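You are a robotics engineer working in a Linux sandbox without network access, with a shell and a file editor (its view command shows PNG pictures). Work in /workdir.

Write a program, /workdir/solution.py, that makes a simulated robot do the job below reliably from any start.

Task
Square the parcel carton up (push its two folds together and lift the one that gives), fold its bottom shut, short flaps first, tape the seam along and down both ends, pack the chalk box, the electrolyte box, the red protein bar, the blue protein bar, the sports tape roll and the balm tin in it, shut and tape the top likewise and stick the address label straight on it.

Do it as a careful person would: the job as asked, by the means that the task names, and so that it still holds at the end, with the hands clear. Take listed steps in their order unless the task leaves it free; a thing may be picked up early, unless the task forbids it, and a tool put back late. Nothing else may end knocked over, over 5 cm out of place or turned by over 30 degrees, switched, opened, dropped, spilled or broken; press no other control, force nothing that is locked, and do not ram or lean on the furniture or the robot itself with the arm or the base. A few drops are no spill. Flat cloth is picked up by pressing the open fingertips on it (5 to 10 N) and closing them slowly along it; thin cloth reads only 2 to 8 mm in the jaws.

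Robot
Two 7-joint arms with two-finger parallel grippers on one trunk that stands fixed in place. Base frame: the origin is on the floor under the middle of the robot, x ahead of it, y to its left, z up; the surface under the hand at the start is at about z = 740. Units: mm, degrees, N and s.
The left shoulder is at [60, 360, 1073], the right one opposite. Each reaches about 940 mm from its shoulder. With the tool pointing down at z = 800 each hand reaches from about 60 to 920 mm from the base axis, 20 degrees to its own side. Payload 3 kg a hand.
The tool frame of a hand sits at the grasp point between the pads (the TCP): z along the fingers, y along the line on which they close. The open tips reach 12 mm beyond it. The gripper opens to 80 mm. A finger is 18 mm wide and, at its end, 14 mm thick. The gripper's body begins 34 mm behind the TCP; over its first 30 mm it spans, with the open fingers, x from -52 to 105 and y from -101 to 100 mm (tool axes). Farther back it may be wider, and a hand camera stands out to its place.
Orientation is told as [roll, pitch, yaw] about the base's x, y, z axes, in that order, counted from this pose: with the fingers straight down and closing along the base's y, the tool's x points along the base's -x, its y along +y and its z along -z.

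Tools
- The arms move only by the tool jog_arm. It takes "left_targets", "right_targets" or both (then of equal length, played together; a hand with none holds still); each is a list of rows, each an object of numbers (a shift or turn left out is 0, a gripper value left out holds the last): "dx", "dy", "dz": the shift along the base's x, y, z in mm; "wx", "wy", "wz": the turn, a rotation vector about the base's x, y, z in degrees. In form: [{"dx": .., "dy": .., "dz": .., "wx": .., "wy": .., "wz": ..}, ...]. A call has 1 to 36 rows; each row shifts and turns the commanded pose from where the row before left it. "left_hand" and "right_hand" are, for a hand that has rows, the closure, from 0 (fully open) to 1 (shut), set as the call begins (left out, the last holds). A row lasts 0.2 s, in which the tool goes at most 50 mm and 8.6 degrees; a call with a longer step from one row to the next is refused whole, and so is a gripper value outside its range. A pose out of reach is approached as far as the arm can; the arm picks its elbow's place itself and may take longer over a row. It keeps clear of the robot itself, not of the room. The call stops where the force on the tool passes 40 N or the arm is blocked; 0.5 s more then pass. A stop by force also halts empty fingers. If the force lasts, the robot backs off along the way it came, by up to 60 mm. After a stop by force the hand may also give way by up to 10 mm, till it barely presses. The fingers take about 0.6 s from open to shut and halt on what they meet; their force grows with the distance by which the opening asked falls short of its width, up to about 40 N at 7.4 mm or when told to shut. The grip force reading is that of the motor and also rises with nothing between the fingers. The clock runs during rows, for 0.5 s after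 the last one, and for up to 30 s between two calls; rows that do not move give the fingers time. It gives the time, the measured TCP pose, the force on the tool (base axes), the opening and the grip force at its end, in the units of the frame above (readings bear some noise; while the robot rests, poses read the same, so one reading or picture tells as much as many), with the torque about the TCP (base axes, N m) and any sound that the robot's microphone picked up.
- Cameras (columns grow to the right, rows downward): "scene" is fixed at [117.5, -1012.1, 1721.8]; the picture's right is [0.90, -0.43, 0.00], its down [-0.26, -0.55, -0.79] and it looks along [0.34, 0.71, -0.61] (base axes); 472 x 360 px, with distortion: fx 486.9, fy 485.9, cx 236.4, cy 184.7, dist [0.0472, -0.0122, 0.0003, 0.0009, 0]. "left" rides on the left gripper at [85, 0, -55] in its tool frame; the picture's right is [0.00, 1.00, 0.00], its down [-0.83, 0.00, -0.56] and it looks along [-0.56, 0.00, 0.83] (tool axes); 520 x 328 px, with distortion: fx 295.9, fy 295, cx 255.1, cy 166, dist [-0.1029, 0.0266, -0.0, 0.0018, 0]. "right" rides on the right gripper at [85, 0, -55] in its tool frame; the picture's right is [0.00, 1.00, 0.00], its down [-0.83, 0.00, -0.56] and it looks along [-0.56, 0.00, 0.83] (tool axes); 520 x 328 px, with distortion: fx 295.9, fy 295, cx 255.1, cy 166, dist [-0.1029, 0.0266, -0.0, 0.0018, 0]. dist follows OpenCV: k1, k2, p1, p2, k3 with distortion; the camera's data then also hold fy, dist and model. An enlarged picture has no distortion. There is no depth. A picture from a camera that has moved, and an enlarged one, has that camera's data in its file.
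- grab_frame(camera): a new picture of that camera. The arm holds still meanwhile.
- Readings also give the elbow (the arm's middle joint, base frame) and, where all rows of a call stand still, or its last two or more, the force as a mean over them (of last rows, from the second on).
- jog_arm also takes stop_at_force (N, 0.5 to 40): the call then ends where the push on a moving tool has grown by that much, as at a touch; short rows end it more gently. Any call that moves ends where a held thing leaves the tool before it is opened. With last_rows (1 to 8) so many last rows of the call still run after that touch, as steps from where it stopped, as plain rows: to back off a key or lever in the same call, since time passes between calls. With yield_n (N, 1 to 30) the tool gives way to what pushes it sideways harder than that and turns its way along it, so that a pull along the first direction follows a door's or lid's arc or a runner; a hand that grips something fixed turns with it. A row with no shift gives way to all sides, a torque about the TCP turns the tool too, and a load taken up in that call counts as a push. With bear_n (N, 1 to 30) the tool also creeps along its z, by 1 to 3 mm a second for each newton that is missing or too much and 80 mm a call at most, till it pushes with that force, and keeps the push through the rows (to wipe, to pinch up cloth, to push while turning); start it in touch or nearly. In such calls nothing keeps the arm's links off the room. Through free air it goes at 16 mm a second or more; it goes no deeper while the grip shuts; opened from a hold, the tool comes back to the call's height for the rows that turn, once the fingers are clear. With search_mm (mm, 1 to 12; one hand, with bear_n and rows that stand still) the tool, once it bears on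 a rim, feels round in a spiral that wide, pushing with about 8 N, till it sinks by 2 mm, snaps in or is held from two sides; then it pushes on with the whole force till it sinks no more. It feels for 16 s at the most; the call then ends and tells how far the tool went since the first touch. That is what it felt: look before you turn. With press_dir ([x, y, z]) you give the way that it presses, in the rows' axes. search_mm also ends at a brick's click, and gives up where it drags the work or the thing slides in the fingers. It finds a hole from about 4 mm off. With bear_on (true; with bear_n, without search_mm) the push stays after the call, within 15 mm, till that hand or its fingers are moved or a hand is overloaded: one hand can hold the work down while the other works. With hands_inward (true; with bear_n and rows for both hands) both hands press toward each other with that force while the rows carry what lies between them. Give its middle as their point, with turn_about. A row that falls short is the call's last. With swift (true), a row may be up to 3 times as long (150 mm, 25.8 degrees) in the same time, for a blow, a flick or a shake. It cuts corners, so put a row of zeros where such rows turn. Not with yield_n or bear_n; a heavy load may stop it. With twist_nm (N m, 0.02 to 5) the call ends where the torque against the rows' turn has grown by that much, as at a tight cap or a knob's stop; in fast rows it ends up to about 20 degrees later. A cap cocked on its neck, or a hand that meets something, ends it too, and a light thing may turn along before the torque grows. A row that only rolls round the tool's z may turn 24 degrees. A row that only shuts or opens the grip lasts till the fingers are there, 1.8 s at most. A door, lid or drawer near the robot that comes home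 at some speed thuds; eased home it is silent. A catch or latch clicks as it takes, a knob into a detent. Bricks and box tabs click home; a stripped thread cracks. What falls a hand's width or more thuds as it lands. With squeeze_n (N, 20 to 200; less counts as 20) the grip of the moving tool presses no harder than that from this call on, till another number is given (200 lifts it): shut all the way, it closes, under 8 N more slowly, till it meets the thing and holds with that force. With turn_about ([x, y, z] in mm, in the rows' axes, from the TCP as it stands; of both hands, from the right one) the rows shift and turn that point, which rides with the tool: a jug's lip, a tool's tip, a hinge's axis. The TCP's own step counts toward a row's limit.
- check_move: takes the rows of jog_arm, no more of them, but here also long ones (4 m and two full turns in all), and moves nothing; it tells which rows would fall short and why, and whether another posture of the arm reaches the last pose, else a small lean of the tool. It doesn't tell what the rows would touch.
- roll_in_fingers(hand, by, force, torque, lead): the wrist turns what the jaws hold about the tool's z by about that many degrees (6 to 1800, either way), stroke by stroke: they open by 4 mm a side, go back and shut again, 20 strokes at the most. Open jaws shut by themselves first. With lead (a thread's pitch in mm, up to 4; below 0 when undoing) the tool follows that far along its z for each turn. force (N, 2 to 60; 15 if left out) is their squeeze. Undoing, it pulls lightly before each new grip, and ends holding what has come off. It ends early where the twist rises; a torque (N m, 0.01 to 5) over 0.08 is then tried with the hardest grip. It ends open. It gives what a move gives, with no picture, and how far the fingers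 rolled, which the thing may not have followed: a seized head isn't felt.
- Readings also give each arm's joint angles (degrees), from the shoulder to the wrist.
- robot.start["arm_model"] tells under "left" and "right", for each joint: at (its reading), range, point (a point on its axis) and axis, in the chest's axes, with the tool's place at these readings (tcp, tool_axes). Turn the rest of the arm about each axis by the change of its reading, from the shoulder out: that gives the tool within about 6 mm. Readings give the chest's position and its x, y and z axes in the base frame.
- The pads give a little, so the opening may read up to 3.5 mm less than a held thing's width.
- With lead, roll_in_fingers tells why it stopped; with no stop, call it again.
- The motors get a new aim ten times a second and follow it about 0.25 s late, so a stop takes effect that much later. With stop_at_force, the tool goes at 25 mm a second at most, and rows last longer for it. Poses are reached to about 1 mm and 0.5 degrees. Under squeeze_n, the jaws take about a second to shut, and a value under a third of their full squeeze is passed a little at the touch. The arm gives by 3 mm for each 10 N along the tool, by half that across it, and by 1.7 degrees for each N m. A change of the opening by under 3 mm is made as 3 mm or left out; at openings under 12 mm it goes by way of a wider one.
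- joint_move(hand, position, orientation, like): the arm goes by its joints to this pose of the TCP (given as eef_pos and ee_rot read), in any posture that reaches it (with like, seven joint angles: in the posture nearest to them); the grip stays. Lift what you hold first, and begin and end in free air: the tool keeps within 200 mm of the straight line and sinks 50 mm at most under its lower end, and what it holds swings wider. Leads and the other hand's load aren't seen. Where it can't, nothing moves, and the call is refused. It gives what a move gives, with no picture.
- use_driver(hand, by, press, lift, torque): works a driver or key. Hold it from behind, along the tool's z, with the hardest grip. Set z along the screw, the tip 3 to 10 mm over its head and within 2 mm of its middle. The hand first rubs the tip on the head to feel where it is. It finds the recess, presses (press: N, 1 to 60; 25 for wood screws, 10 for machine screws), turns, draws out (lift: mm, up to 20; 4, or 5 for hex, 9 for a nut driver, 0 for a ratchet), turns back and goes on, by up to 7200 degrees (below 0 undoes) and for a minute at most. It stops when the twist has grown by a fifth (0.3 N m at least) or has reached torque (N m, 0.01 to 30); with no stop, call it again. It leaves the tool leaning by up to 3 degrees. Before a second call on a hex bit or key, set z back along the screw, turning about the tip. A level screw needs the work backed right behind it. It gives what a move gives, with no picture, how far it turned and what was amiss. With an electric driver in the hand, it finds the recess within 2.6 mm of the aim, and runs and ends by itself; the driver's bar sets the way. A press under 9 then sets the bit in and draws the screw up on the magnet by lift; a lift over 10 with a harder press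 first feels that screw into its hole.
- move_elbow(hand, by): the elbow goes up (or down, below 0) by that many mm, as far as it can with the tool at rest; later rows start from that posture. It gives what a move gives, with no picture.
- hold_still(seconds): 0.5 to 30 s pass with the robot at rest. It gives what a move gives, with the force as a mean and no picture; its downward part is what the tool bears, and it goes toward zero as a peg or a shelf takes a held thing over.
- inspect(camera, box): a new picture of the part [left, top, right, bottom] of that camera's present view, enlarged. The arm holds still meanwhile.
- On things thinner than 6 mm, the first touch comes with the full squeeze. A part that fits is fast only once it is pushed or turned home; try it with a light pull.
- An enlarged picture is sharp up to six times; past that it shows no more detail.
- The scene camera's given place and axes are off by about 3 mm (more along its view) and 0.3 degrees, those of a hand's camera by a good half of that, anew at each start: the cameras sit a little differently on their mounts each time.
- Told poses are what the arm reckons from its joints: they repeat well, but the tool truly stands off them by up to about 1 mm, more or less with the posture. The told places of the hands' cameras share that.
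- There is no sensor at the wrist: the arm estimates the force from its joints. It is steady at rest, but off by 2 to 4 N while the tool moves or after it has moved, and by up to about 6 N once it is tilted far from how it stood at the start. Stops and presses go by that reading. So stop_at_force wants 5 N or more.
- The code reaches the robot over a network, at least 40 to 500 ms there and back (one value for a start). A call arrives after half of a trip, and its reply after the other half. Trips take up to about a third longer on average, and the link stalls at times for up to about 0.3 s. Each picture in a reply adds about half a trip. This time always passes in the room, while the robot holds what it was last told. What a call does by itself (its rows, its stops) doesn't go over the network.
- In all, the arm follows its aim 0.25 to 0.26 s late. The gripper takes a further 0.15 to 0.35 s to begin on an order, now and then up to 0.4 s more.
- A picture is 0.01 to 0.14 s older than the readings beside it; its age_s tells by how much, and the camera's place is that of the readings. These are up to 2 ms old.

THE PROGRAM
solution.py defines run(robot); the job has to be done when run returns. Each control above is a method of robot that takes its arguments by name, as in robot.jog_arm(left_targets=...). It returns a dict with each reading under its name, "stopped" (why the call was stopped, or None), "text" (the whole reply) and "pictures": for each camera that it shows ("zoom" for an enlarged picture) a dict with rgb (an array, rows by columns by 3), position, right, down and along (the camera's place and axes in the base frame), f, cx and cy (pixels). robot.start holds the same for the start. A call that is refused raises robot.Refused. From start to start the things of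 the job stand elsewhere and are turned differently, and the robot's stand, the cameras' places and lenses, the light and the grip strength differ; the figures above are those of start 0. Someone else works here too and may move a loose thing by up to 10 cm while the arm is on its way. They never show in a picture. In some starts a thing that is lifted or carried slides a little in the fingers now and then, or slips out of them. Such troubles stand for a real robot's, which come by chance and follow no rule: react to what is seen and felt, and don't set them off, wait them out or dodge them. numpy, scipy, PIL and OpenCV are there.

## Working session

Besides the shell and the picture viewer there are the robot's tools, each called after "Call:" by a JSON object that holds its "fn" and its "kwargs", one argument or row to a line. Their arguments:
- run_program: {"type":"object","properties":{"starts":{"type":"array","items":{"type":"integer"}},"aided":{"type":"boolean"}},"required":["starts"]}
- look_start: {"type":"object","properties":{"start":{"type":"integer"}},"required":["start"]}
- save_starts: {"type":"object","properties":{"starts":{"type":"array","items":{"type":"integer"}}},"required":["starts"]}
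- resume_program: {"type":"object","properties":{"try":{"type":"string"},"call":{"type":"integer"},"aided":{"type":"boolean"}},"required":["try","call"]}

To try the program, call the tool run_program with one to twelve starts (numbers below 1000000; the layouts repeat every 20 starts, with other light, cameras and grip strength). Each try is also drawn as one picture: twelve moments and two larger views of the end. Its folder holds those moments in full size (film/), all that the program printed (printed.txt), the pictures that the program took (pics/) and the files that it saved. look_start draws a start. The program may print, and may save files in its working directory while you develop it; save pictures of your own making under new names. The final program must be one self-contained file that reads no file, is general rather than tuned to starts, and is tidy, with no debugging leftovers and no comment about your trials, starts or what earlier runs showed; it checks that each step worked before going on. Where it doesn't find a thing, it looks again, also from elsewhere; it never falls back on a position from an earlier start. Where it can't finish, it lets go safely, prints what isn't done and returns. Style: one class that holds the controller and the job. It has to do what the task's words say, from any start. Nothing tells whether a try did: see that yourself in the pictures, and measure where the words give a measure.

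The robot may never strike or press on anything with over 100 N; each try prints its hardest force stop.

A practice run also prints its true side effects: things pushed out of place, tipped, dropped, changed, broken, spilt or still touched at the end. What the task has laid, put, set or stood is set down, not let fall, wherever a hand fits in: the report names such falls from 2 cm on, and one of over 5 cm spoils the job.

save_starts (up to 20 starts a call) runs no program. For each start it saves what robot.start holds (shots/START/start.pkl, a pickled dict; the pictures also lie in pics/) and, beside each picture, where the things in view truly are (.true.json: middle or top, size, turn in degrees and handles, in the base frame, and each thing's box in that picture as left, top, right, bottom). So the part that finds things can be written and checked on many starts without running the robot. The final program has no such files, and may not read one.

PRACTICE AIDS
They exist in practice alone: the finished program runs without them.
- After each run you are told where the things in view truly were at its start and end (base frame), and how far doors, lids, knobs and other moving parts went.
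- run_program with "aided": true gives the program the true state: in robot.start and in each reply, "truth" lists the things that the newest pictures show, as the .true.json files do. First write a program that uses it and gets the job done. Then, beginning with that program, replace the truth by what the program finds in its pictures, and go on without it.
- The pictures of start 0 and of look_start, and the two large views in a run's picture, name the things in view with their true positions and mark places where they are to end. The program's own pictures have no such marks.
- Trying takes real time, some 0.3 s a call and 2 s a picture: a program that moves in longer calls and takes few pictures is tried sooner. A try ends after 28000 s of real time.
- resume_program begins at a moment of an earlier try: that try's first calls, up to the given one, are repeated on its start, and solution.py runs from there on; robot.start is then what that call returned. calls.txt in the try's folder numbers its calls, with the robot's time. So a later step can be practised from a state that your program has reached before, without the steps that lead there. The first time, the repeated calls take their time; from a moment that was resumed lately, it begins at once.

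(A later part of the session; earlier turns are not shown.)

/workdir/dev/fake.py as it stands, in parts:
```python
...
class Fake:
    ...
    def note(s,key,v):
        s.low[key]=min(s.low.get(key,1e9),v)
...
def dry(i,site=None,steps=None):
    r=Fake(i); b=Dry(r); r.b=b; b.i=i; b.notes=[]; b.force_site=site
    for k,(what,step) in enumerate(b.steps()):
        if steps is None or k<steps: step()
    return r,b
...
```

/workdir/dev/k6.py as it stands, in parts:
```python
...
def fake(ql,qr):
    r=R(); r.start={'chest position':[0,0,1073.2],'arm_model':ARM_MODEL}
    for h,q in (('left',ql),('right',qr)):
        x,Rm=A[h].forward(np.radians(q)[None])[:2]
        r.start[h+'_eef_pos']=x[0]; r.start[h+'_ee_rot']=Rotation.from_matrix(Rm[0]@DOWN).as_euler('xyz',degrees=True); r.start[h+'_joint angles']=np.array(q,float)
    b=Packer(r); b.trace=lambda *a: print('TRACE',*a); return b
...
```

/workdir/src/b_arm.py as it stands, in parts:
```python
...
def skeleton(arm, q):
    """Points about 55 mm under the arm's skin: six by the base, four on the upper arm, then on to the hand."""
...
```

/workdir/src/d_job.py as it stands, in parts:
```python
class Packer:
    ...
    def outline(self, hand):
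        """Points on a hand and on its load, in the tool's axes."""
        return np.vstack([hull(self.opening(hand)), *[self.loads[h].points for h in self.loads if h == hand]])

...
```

View /tmp/m.png

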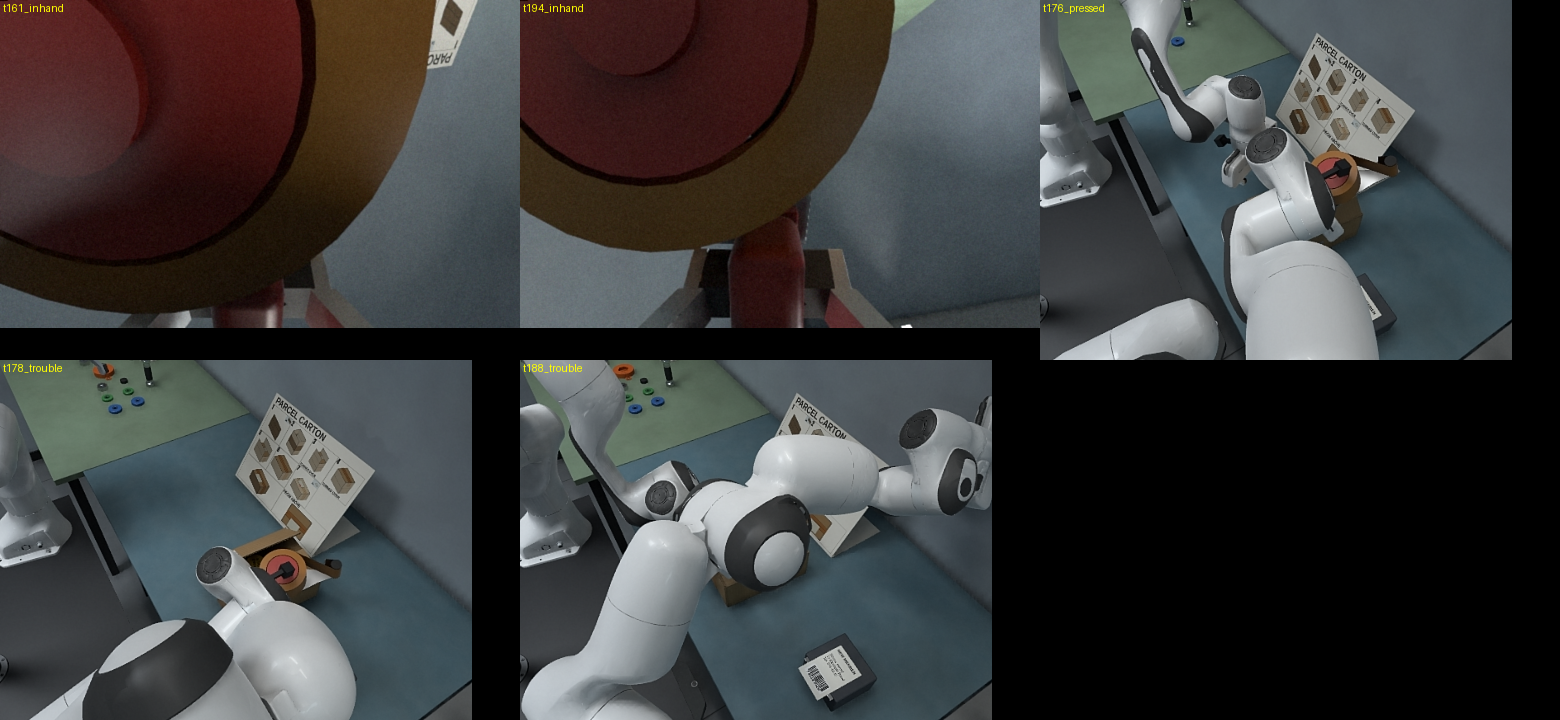

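```bash
cd /workdir && cat > /tmp/g.py <<'E'
import sys; exec(open('/workdir/dev/fake.py').read().split("if __name__")[0])
ck=Fake.check
def c2(s,h,w):
    ck(s,h,w); tcp,R=s.P[h]; pts=tcp+s.b.outline(h)@R.T; sk=skeleton(s.arms[h],s.q[h][None])[0]
    for n,v in (('x+',-pts[:,0].max()),('y+',-pts[:,1].max()),('y-',pts[:,1].min()),('ax+',-sk[:,0].max()-55),('ay-',sk[:,1].min()-55),('ay+',-sk[:,1].max()-55),('ax-',sk[:,0].min()-55)): s.note((w,h[0],n),v)
Fake.check=c2
for i in map(int,sys.argv[1:]):
    r,b=dry(i); out=[]
    for n in ('x+','ax+','y+','y-','ay+','ay-','ax-'):
        v,k=min((v,k) for k,v in r.low.items() if k[2]==n); out.append(f'{n} {abs(v):.0f} {k[0]}.{k[1]}')
    print(i,'edge',b.corners[0,0],' | '.join(out),flush=True)
E
export OMP_NUM_THREADS=1; (python3 /tmp/g.py 7 6 9 13 0 2 & python3 /tmp/g.py 14 4 16 19 8 11; wait)
```

```text
14 edge 340.0 x+ 1030 tape~.r | ax+ 920 tape~.r | y+ 684 pick~.l | y- 567 take_gun~.r | ay+ 686 pick.l | ay- 725 tape.r | ax- 198 check_tape.l
7 edge 270.0 x+ 993 tape~.r | ax+ 872 tape~.r | y+ 629 pick~.l | y- 682 tape~.r | ay+ 731 pick.l | ay- 722 tape.r | ax- 190 check_tape.l
4 edge 280.0 x+ 822 fold_long.r | ax+ 822 fold_long.r | y+ 591 pick~.l | y- 605 put_gun_away~.r | ay+ 594 survey.l | ay- 708 tape.r | ax- 151 check_tape.l
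6 edge 270.0 x+ 862 put_gun_away~.r | ax+ 777 fold_long.r | y+ 532 pick~.l | y- 599 take_gun~.r | ay+ 532 pick~.l | ay- 727 tape.r | ax- 188 check_tape.l
16 edge 290.0 x+ 822 fold_long.r | ax+ 822 fold_long.r | y+ 570 put_in~.l | y- 604 put_gun_away~.r | ay+ 577 pick~.l | ay- 707 tape.r | ax- 151 check_tape.l
9 edge 270.0 x+ 904 tape~.r | ax+ 782 fold_long.r | y+ 670 pick~.l | y- 642 take_label~.r | ay+ 677 put_back.l | ay- 724 tape.r | ax- 191 check_tape.l
19 edge 290.0 x+ 811 pick.l | ax+ 818 pick.l | y+ 625 pick~.l | y- 690 put_gun_away~.r | ay+ 639 rake.l | ay- 720 tape.r | ax- 177 check_tape.l
8 edge 440.0 x+ 926 pick.l | ax+ 929 pick.l | y+ 584 pick~.l | y- 567 stick_label~.r | ay+ 587 pick.l | ay- 692 tape.r | ax- 82 check_tape.l
13 edge 290.0 x+ 956 tape~.r | ax+ 795 tape~.r | y+ 570 pick~.l | y- 586 take_gun~.r | ay+ 567 pick~.l | ay- 723 tape.r | ax- 186 check_tape.l
0 edge 390.0 x+ 836 put_in~.l | ax+ 841 put_in~.l | y+ 625 put_back~.l | y- 612 put_gun_away~.r | ay+ 610 look_round.l | ay- 704 tape.r | ax- 142 check_tape.l
11 edge 340.0 x+ 847 rake~.l | ax+ 841 rake~.l | y+ 502 survey.l | y- 693 take_label~.r | ay+ 726 pick~.l | ay- 726 put_back.r | ax- 144 check_tape.l
2 edge 440.0 x+ 882 fold_long.r | ax+ 882 fold_long.r | y+ 502 survey.l | y- 570 stick_label~.r | ay+ 510 survey.l | ay- 682 tape.r | ax- 90 check_tape.l
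```

```bash
cd /workdir && for d in runs/09[0124]_start*; do awk -v d=${d##*/} '/^==/{s=$2" "$3" "$4} /plan (left|right) room -/{print s, $2, $4} / swing-?[0-9]/{print s, $2}' $d/log.txt; done | sed -E 's/ step.*[0-9] (left|right|swing)/ \1/' | sort | uniq -c | awk '{$1=$1};1' | tr '\n' ';'; echo; for s in 5 2 18 25 30; do echo "--- $s"; grep -E "TRUE|forms|pinched|tilted|toppled|TROUBLE|hangs|laid|slid|^==" runs/094_start$s/log.txt | sed -E 's/#[0-9]+ t[0-9]+( \[[0-9, -]+\] [-0-9.]+ [0-9]+)?//; s/kw=178//; s/; the comm.*//; s/\.0//g' | grep -v -E "forms (0 |00 |0\.[0-4][0-9]* ){3}(0|00|0\.[0-4][0-9]*)$" | cut -c1-130 | uniq | head -46; done
```

```text
1 redo right -4;1 redo right -47;1 redo right -50;1 redo right -53;1 redo right -7;1 square it step left -5;1 square it step left -7;1 stick the label left -12;4 stick the label left -13;1 stick the label left -14;4 stick the label left -17;13 stick the label left -18;1 stick the label left -19;3 tape the bottom right -114;2 tape the bottom right -35;1 tape the bottom right -36;1 tape the top right -344;1 tape the top right -353;
--- 5
== survey step 0 
== edge step 1 
   TRUE [([460, 188, 751], 126, 177)]
== repick step 2 
      forms 0.88 0.57 ([460, 188, 751], 126, 177)
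== edge step 3 
   TRUE [([510, 405, 753], -80, 0)]
== repick step 4 
      forms 0.95 0.69 ([510, 405, 753], -80, 0)
== edge step 5 
   TRUE [([742, 445, 752], -167, 180)]
== repick step 6 
      forms 0.79 0.77 ([742, 445, 752], -167, 180)
== drop step 7 
   TRUE []
== redo step 8 
      forms 0.97 05 0.26 09
== drop step 9 
   TRUE []
== redo step 10 
      forms 0.61 00 04 0.94
75 pinched   L [0,0,0] o80.1 m48 R [-1,0,0] o34.3 m59
76 tilted   L [0,-1,0] o80.1 m48 R [-1,-1,-2] o34.1 m36
77 toppled   L [1,-1,0] o80.1 m48 R [0,-1,1] o52.1 m35
      forms 00 00 04 00
      forms 00 0.11 03 00
      forms 00 00 01 00
      forms 00 02 00 00
      forms 00 00 03 00
TROUBLE _redo:1950 take_gun:1481 recover:987 Trouble('the tape gun is not to be found')
      forms 00 00 05 00
      forms 00 08 03 00
      forms 00 03 02 00
      forms 00 00 05 00
      forms 00 03 00 00
      forms 00 00 03 00
TROUBLE _redo:1950 take_gun:1481 recover:987 Trouble('the tape gun is not to be found')
      forms 00 00 03 00
      forms 00 0.12 03 00
      forms 00 01 01 00
      forms 00 00 05 00
      forms 00 00 03 00
TROUBLE _redo:1950 take_gun:1481 recover:987 Trouble('the tape gun is not to be found')
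      forms 00 00 05 00
      forms 00 0.11 04 00
      forms 00 00 02 00
--- 2
== survey step 0 
== edge step 1 
   TRUE [([497, 217, 749], -170, 0)]
== repick step 2 
      forms 0.92 0.61 ([497, 217, 749], -170, 0)
== edge step 3 
   TRUE [([696, 390, 753], -116, 0)]
== repick step 4 
      forms 0.94 0.80 ([696, 390, 753], -116, 0)
== edge step 5 
TROUBLE _edge:1957 _move2:1901 Trouble('stopped in row 3 (left hand): the force on the tool passed its limit at 40 N (the readings
   TRUE [([753, 369, 752], -122, 0)]
== repick step 6 
      forms 0.78 0.69 ([753, 369, 752], -122, 0)
== drop step 7 
   TRUE [([623, -245, 771], -2, 3)]
== redo step 8 
      forms 0.98 01 0.61 06 ([623, -245, 771], -2, 3)
== drop step 9 
   TRUE [([624, -296, 826], 29, 88)]
== redo step 10 
      forms 0.58 00 00 0.94 ([669, -269, 827], 13, 90)
95 pinched   L [-1,0,0] o79.5 m47 R [0,1,2] o35 m47
96 tilted   L [-1,0,0] o79.5 m47 R [3,0,0] o34 m47
97 toppled   L [-1,0,0] o79.5 m47 R [1,1,0] o52 m51
      forms 00 00 00 00 ([641, -175, 776], -40, 178)
TROUBLE _redo:1950 take_gun:1481 recover:987 Trouble('the tape gun is not to be found')
      forms 00 00 00 00 ([641, -175, 776], -40, 178)
TROUBLE _redo:1950 take_gun:1481 recover:987 Trouble('the tape gun is not to be found')
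      forms 00 00 00 00 ([641, -175, 776], -40, 178)
      forms 00 00 01 00
TROUBLE _redo:1950 take_gun:1481 recover:987 Trouble('the tape gun is not to be found')
      forms 00 00 00 00 ([641, -175, 776], -40, 178)
      forms 00 00 01 00
TROUBLE _redo:1950 take_gun:1481 recover:987 Trouble('the tape gun is not to be found')
--- 18
== survey step 0 
== edge step 1 
   TRUE [([751, 47, 749], 28, 0)]
== repick step 2 
      forms 0.95 0.84 ([751, 47, 749], 28, 0)
== edge step 3 
   TRUE [([756, 338, 753], -176, 0)]
== repick step 4 
      forms 0.94 0.66 ([756, 338, 753], -176, 0)
== edge step 5 
   TRUE []
== repick step 6 
      forms 0.81 0.59
== drop step 7 
   TRUE []
== redo step 8 
      forms 0.97 00 0.59 0.26
== drop step 9 
   TRUE []
== redo step 10 
      forms 0.67 00 0.84 0.14
TROUBLE _redo:1950 take_gun:1481 recover:989 topple:1022 _move2:1901 Trouble("stopped in row 4 (right hand): the force on the tool
94 pinched   L [1,-1,2] o80 m41 R [-1,0,1] o54.7 m42
95 tilted   L [0,-2,3] o80 m41 R [2,2,-3] o54.3 m19
96 toppled   L [0,0,3] o80 m41 R [3,2,-1] o72.3 m10
      forms 00 0.88 00 03
100 hangs   L [0,-1,1] o80 m41 R [1,0,-4] o22 m43
102 laid   L [0,-2,1] o80 m41 R [1,1,-1] o22 m3
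      forms 0.97 03 0.62 0.36
== drop step 11 
   TRUE []
== redo step 12 
      forms 0.68 0.41 00 00
      forms 0.71 00 00 00
      forms 0.98 0.28 0.30 0.30
--- 25
== survey step 0 
== edge step 1 
   TRUE [([510, 212, 749], 121, 0)]
== repick step 2 
      forms 0.91 0.61 ([510, 212, 749], 121, 0)
TROUBLE _repick:1962 pick:1668 lift:830 _move2:1901 Trouble('stopped in row 4 (left hand): the held thing left the tool
      forms 0.92 0.70 ([519, 215, 749], 130, 0)
== edge step 3 
   TRUE [([509, 407, 753], -84, 0)]
== repick step 4 
      forms 0.95 0.71 ([509, 407, 753], -84, 0)
== edge step 5 
   TRUE [([655, 454, 752], -45, 0)]
== repick step 6 
      forms 0.80 0.69 ([655, 454, 752], -45, 0)
== drop step 7 
   TRUE [([667, -289, 769], 17, 0)]
== redo step 8 
      forms 0.98 00 0.63 0.42 ([667, -289, 769], 17, 0)
== drop step 9 
   TRUE [([666, -326, 825], 10, 90)]
== redo step 10 
      forms 0.60 00 00 0.94 ([675, -322, 827], 6, 90)
81 pinched   L [0,1,1] o79.9 m48 R [-1,1,2] o34.6 m47
82 tilted   L [-1,1,1] o79.9 m48 R [0,0,-3] o34 m47
83 toppled   L [-1,1,0] o79.9 m48 R [1,0,-2] o52.1 m50
      forms 00 00 00 00 ([642, -210, 773], -44, 175)
      forms 00 00 07 00
TROUBLE _redo:1950 take_gun:1481 recover:987 Trouble('the tape gun is not to be found')
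      forms 00 00 00 00 ([642, -210, 773], -44, 175)
      forms 00 00 07 00
TROUBLE _redo:1950 take_gun:1481 recover:987 Trouble('the tape gun is not to be found')
      forms 00 00 00 00 ([642, -210, 773], -44, 175)
      forms 00 00 08 00
TROUBLE _redo:1950 take_gun:1481 recover:987 Trouble('the tape gun is not to be found')
      forms 00 00 00 00 ([642, -210, 773], -44, 175)
      forms 00 00 07 00
TROUBLE _redo:1950 take_gun:1481 recover:987 Trouble('the tape gun is not to be found')
--- 30
== survey step 0 
== edge step 1 
   TRUE [([424, 341, 749], 108, 0)]
== repick step 2 
      forms 0.92 0.59 ([424, 341, 749], 108, 0)
== edge step 3 
   TRUE [([710, 200, 753], -133, 0)]
== repick step 4 
      forms 0.95 0.76 ([710, 200, 753], -133, 0)
== edge step 5 
   TRUE [([571, 418, 752], -161, 0)]
== repick step 6 
      forms 0.79 0.61 ([571, 418, 752], -161, 0)
== drop step 7 
   TRUE [([581, -348, 769], -19, 0)]
== redo step 8 
      forms 0.98 00 0.64 0.32 ([581, -348, 769], -19, 0)
== drop step 9 
   TRUE [([582, -363, 828], 3, 88)]
== redo step 10 
      forms 0.45 00 0.96 0.66 ([557, -319, 789], -10, 90)
79 pinched   L [-2,1,0] o80 m41 R [-1,0,2] o54 m44
80 tilted   L [-2,0,0] o80 m41 R [-2,0,-3] o54 m49
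81 toppled   L [-2,0,-1] o80 m41 R [-2,-1,-1] o71.8 m54
      forms 00 03 00 00 ([557, -276, 770], 15, 174)
      forms 00 0.18 00 00 ([557, -276, 770], 15, 174)
      forms 0.46 0.96 00 02 ([557, -276, 770], 15, 174)
TROUBLE _redo:1950 take_gun:1481 recover:993 flip_gun:1082 _move2:1901 Trouble('right hand out of reach, approached as far as the 
93 hangs   L [-1,1,0] o80 m41 R [1,1,-5] o22.1 m28
95 laid   L [0,0,0] o80 m41 R [0,0,4] o22.1 m19
      forms 0.98 01 0.64 0.40 ([596, -357, 769], 3, 0)
== drop step 11 
   TRUE [([488, -300, 785], -7, 90)]
== redo step 12 
      forms 0.44 00 00 00 ([488, -300, 785], -7, 90)
      forms 00 00 00 00 ([488, -300, 785], -7, 90)
      forms 0.47 00 0.94 0.67 ([488, -300, 785], -7, 90)
111 pinched   L [-2,-1,1] o80 m41 R [-1,1,1] o54 m30
112 tilted   L [0,0,-1] o80 m41 R [-3,0,0] o54 m58
113 toppled   L [0,1,-1] o80 m41 R [-1,0,0] o71.8 m62
      forms 00 00 00 00 ([494, -248, 774], 20, 174)
      forms 00 0.12 00 00 ([494, -248, 774], 20, 174)
      forms 00 00 00 00 ([494, -248, 774], 20, 174)
      forms 0.51 00 00 0.28 ([494, -248, 774], 20, 174)
      forms 00 00 00 00 ([494, -248, 774], 20, 174)
      forms 0.58 00 00 00
```

```bash
cd /workdir && ls && wc -l src/*.py && ls keep dev old
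```

```text
dev
keep
old
pics
runs
shots
solution.py
src
start0
  144 src/a_head.py
   97 src/b_arm.py
  354 src/c_see.py
 1212 src/d_job.py
 1807 total
dev:
all.sh
bare.pkl
base.py
col.py
cstat.py
dbg.py
drawlays.py
e_drop.py
e_label.py
e_mix.py
ed.py
fake.py
final.py
found.pkl
k6.py
kin.py
kk.py
last.sh
lay.py
lays.py
mk.py
mont.py
ortho.py
p5.py
pv.py
sitemap.py
sites.py
sum.sh
t_gun.py
t_held.py
t_item.py
t_tape.py
t_tape2.py
why.py
x1.py
x2.py

keep:
090_start122
090_start125
090_start127
090_start128
090_start129
090_start130
090_start131
090_start134
090_start135
090_start138
090_start139
final_16a.py

old:
src10
src12a
src12b
src13a
src14a
src15a
src16a
src7
src9
```

```bash
cd /workdir && cat src/a_head.py
```

```text
"""Erects, packs, tapes and labels a parcel carton with two arms.

Lengths are in mm, angles in degrees. A hand's pose is (place of the TCP, tool axes); a thing's pose is (x, y, yaw).
At the carton, s runs along its seam to the robot's left, and far runs across the seam, away from the robot.
"""
from collections import namedtuple
from functools import partial

import cv2
import numpy as np
from scipy.optimize import minimize
from scipy.spatial import cKDTree
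from scipy.spatial.transform import Rotation

HANDS = ("left", "right")
X, Y, Z = np.eye(3)
DOWN = np.diag([-1.0, 1.0, -1.0])   # the tool's axes at roll = pitch = yaw = 0
CAMERA = np.array([85.0, 0, -55])   # in the tool's axes
TABLE = 740.0

Arm = namedtuple("Arm", "at low high points axes tcp tool")
View = namedtuple("View", "colour warmth eye lens")
Thing = namedtuple("Thing", "shape weights patch starts bodies ground least marks", defaults=[()])
Load = namedtuple("Load", "name seat grip points width")    # the last two: its outline and its width in the jaws
Item = namedtuple("Item", "length width height colour side floor middle reach tilt")


class Trouble(Exception):
    """A step did not work."""


# ---- geometry ----

def vec(*a):
    return np.array(a, float)


def unit(v):
    return np.asarray(v, float) / np.linalg.norm(v)


def sin(deg):
    return np.sin(np.radians(deg))


def cos(deg):
    return np.cos(np.radians(deg))


def level(deg):
    """The horizontal direction with this heading."""
    return vec(cos(deg), sin(deg), 0)


def heading(v):
    return float(np.degrees(np.arctan2(v[1], v[0])))


def wrap(deg, period=360):
    return (deg + period / 2) % period - period / 2


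def rot(axis, deg):
    return Rotation.from_rotvec(unit(axis) * deg, degrees=True).as_matrix()


def frame(z, y):
    """Axes with this z, and y as near to the given one as may be."""
    z = unit(z)
    y = unit(y - z * (y @ z))
    return np.column_stack([np.cross(y, z), y, z])


def lean(toward, deg, camera_behind=True):
    """Fingers down, tips leaning toward a direction, jaws closing level; the camera ahead or behind."""
    y = np.cross(Z, toward)
    return frame(toward * sin(deg) - Z * cos(deg), y if camera_behind else -y)


def viewpoint(target, toward, slant, distance):
    """The hand's pose in which its camera looks at a target, slanting so many degrees from plumb toward a direction."""
    tool = lean(toward, slant - 34)
    return target - (toward * sin(slant) - Z * cos(slant)) * distance - tool @ CAMERA, tool


def overlook(spot):
    """The hand's pose in which its camera looks down on a spot of the table and on what lies around that."""
    return viewpoint(spot, X, np.interp(spot[0], [450, 900], [5, 30]), 500)


def touching(spot, outward, tool):
    """The pose in which the foremost corner of the shut fingers lies on a spot of a face."""
    corner = vec(9, 14, 12) * np.clip(-tool.T @ outward / 0.15, -1, 1)
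    return spot - tool @ vec(corner[0], corner[1], 12), tool


def between(a, b, step, turn):
    """How many steps lead from pose a to pose b."""
    angle = np.degrees(Rotation.from_matrix(b[1] @ a[1].T).magnitude())
    return max(1, int(np.ceil(np.linalg.norm(b[0] - a[0]) / step)), int(np.ceil(angle / turn)))


def blend(a, b, n):
    """n poses that lead evenly from a to b."""
    turn = Rotation.from_matrix(b[1] @ a[1].T).as_rotvec()
    return [(a[0] + (b[0] - a[0]) * k, Rotation.from_rotvec(turn * k).as_matrix() @ a[1])
            for k in np.arange(1, n + 1) / n]


def shifted(pose, by):
    return pose[0] + by, pose[1]


def placed(points, pose):
    """Points given in a thing's own axes, when it stands on the table at a pose."""
    c, s = cos(pose[2]), sin(pose[2])
    return np.asarray(points) @ [[c, s, 0], [-s, c, 0], [0, 0, 1]] + (*pose[:2], TABLE)


def moved(grip, seat, goal):
    """Where a hand's grip on a thing comes to be, when that goes from one pose to another."""
    turn = rot(Z, goal[2] - seat[2])
    return vec(*goal[:2], 0) + turn @ (grip[0] - (*seat[:2], 0)), turn @ grip[1]


def block(length, width, low, high, at=(0, 0)):
    return np.array([[at[0] + i * length / 2, at[1] + j * width / 2, z]
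                     for z in (low, high) for i in (-1, 1) for j in (-1, 1)], float)


def disc(diameter, low, high, at=(0, 0)):
    return np.array([level(a) * diameter / 2 + (*at, z) for z in (low, high) for a in range(0, 360, 20)])


def distance(points, bodies, pose):
    """How far points keep from a thing, whose bodies are (x, y, half length, half width, rounding, height, taper)."""
    x, y, z = np.moveaxis((points - (*pose[:2], TABLE)) @ rot(Z, pose[2]), -1, 0)
    gaps = []
    for u, v, length, width, rounding, height, taper in bodies:
        a, b = abs(x - u) - length + taper * z, abs(y - v) - width
        beside = np.hypot(a.clip(0), b.clip(0)) + np.maximum(a, b).clip(None, 0) - rounding
        gaps.append(np.maximum(beside, z - height))
    return np.min(gaps, axis=0)
```

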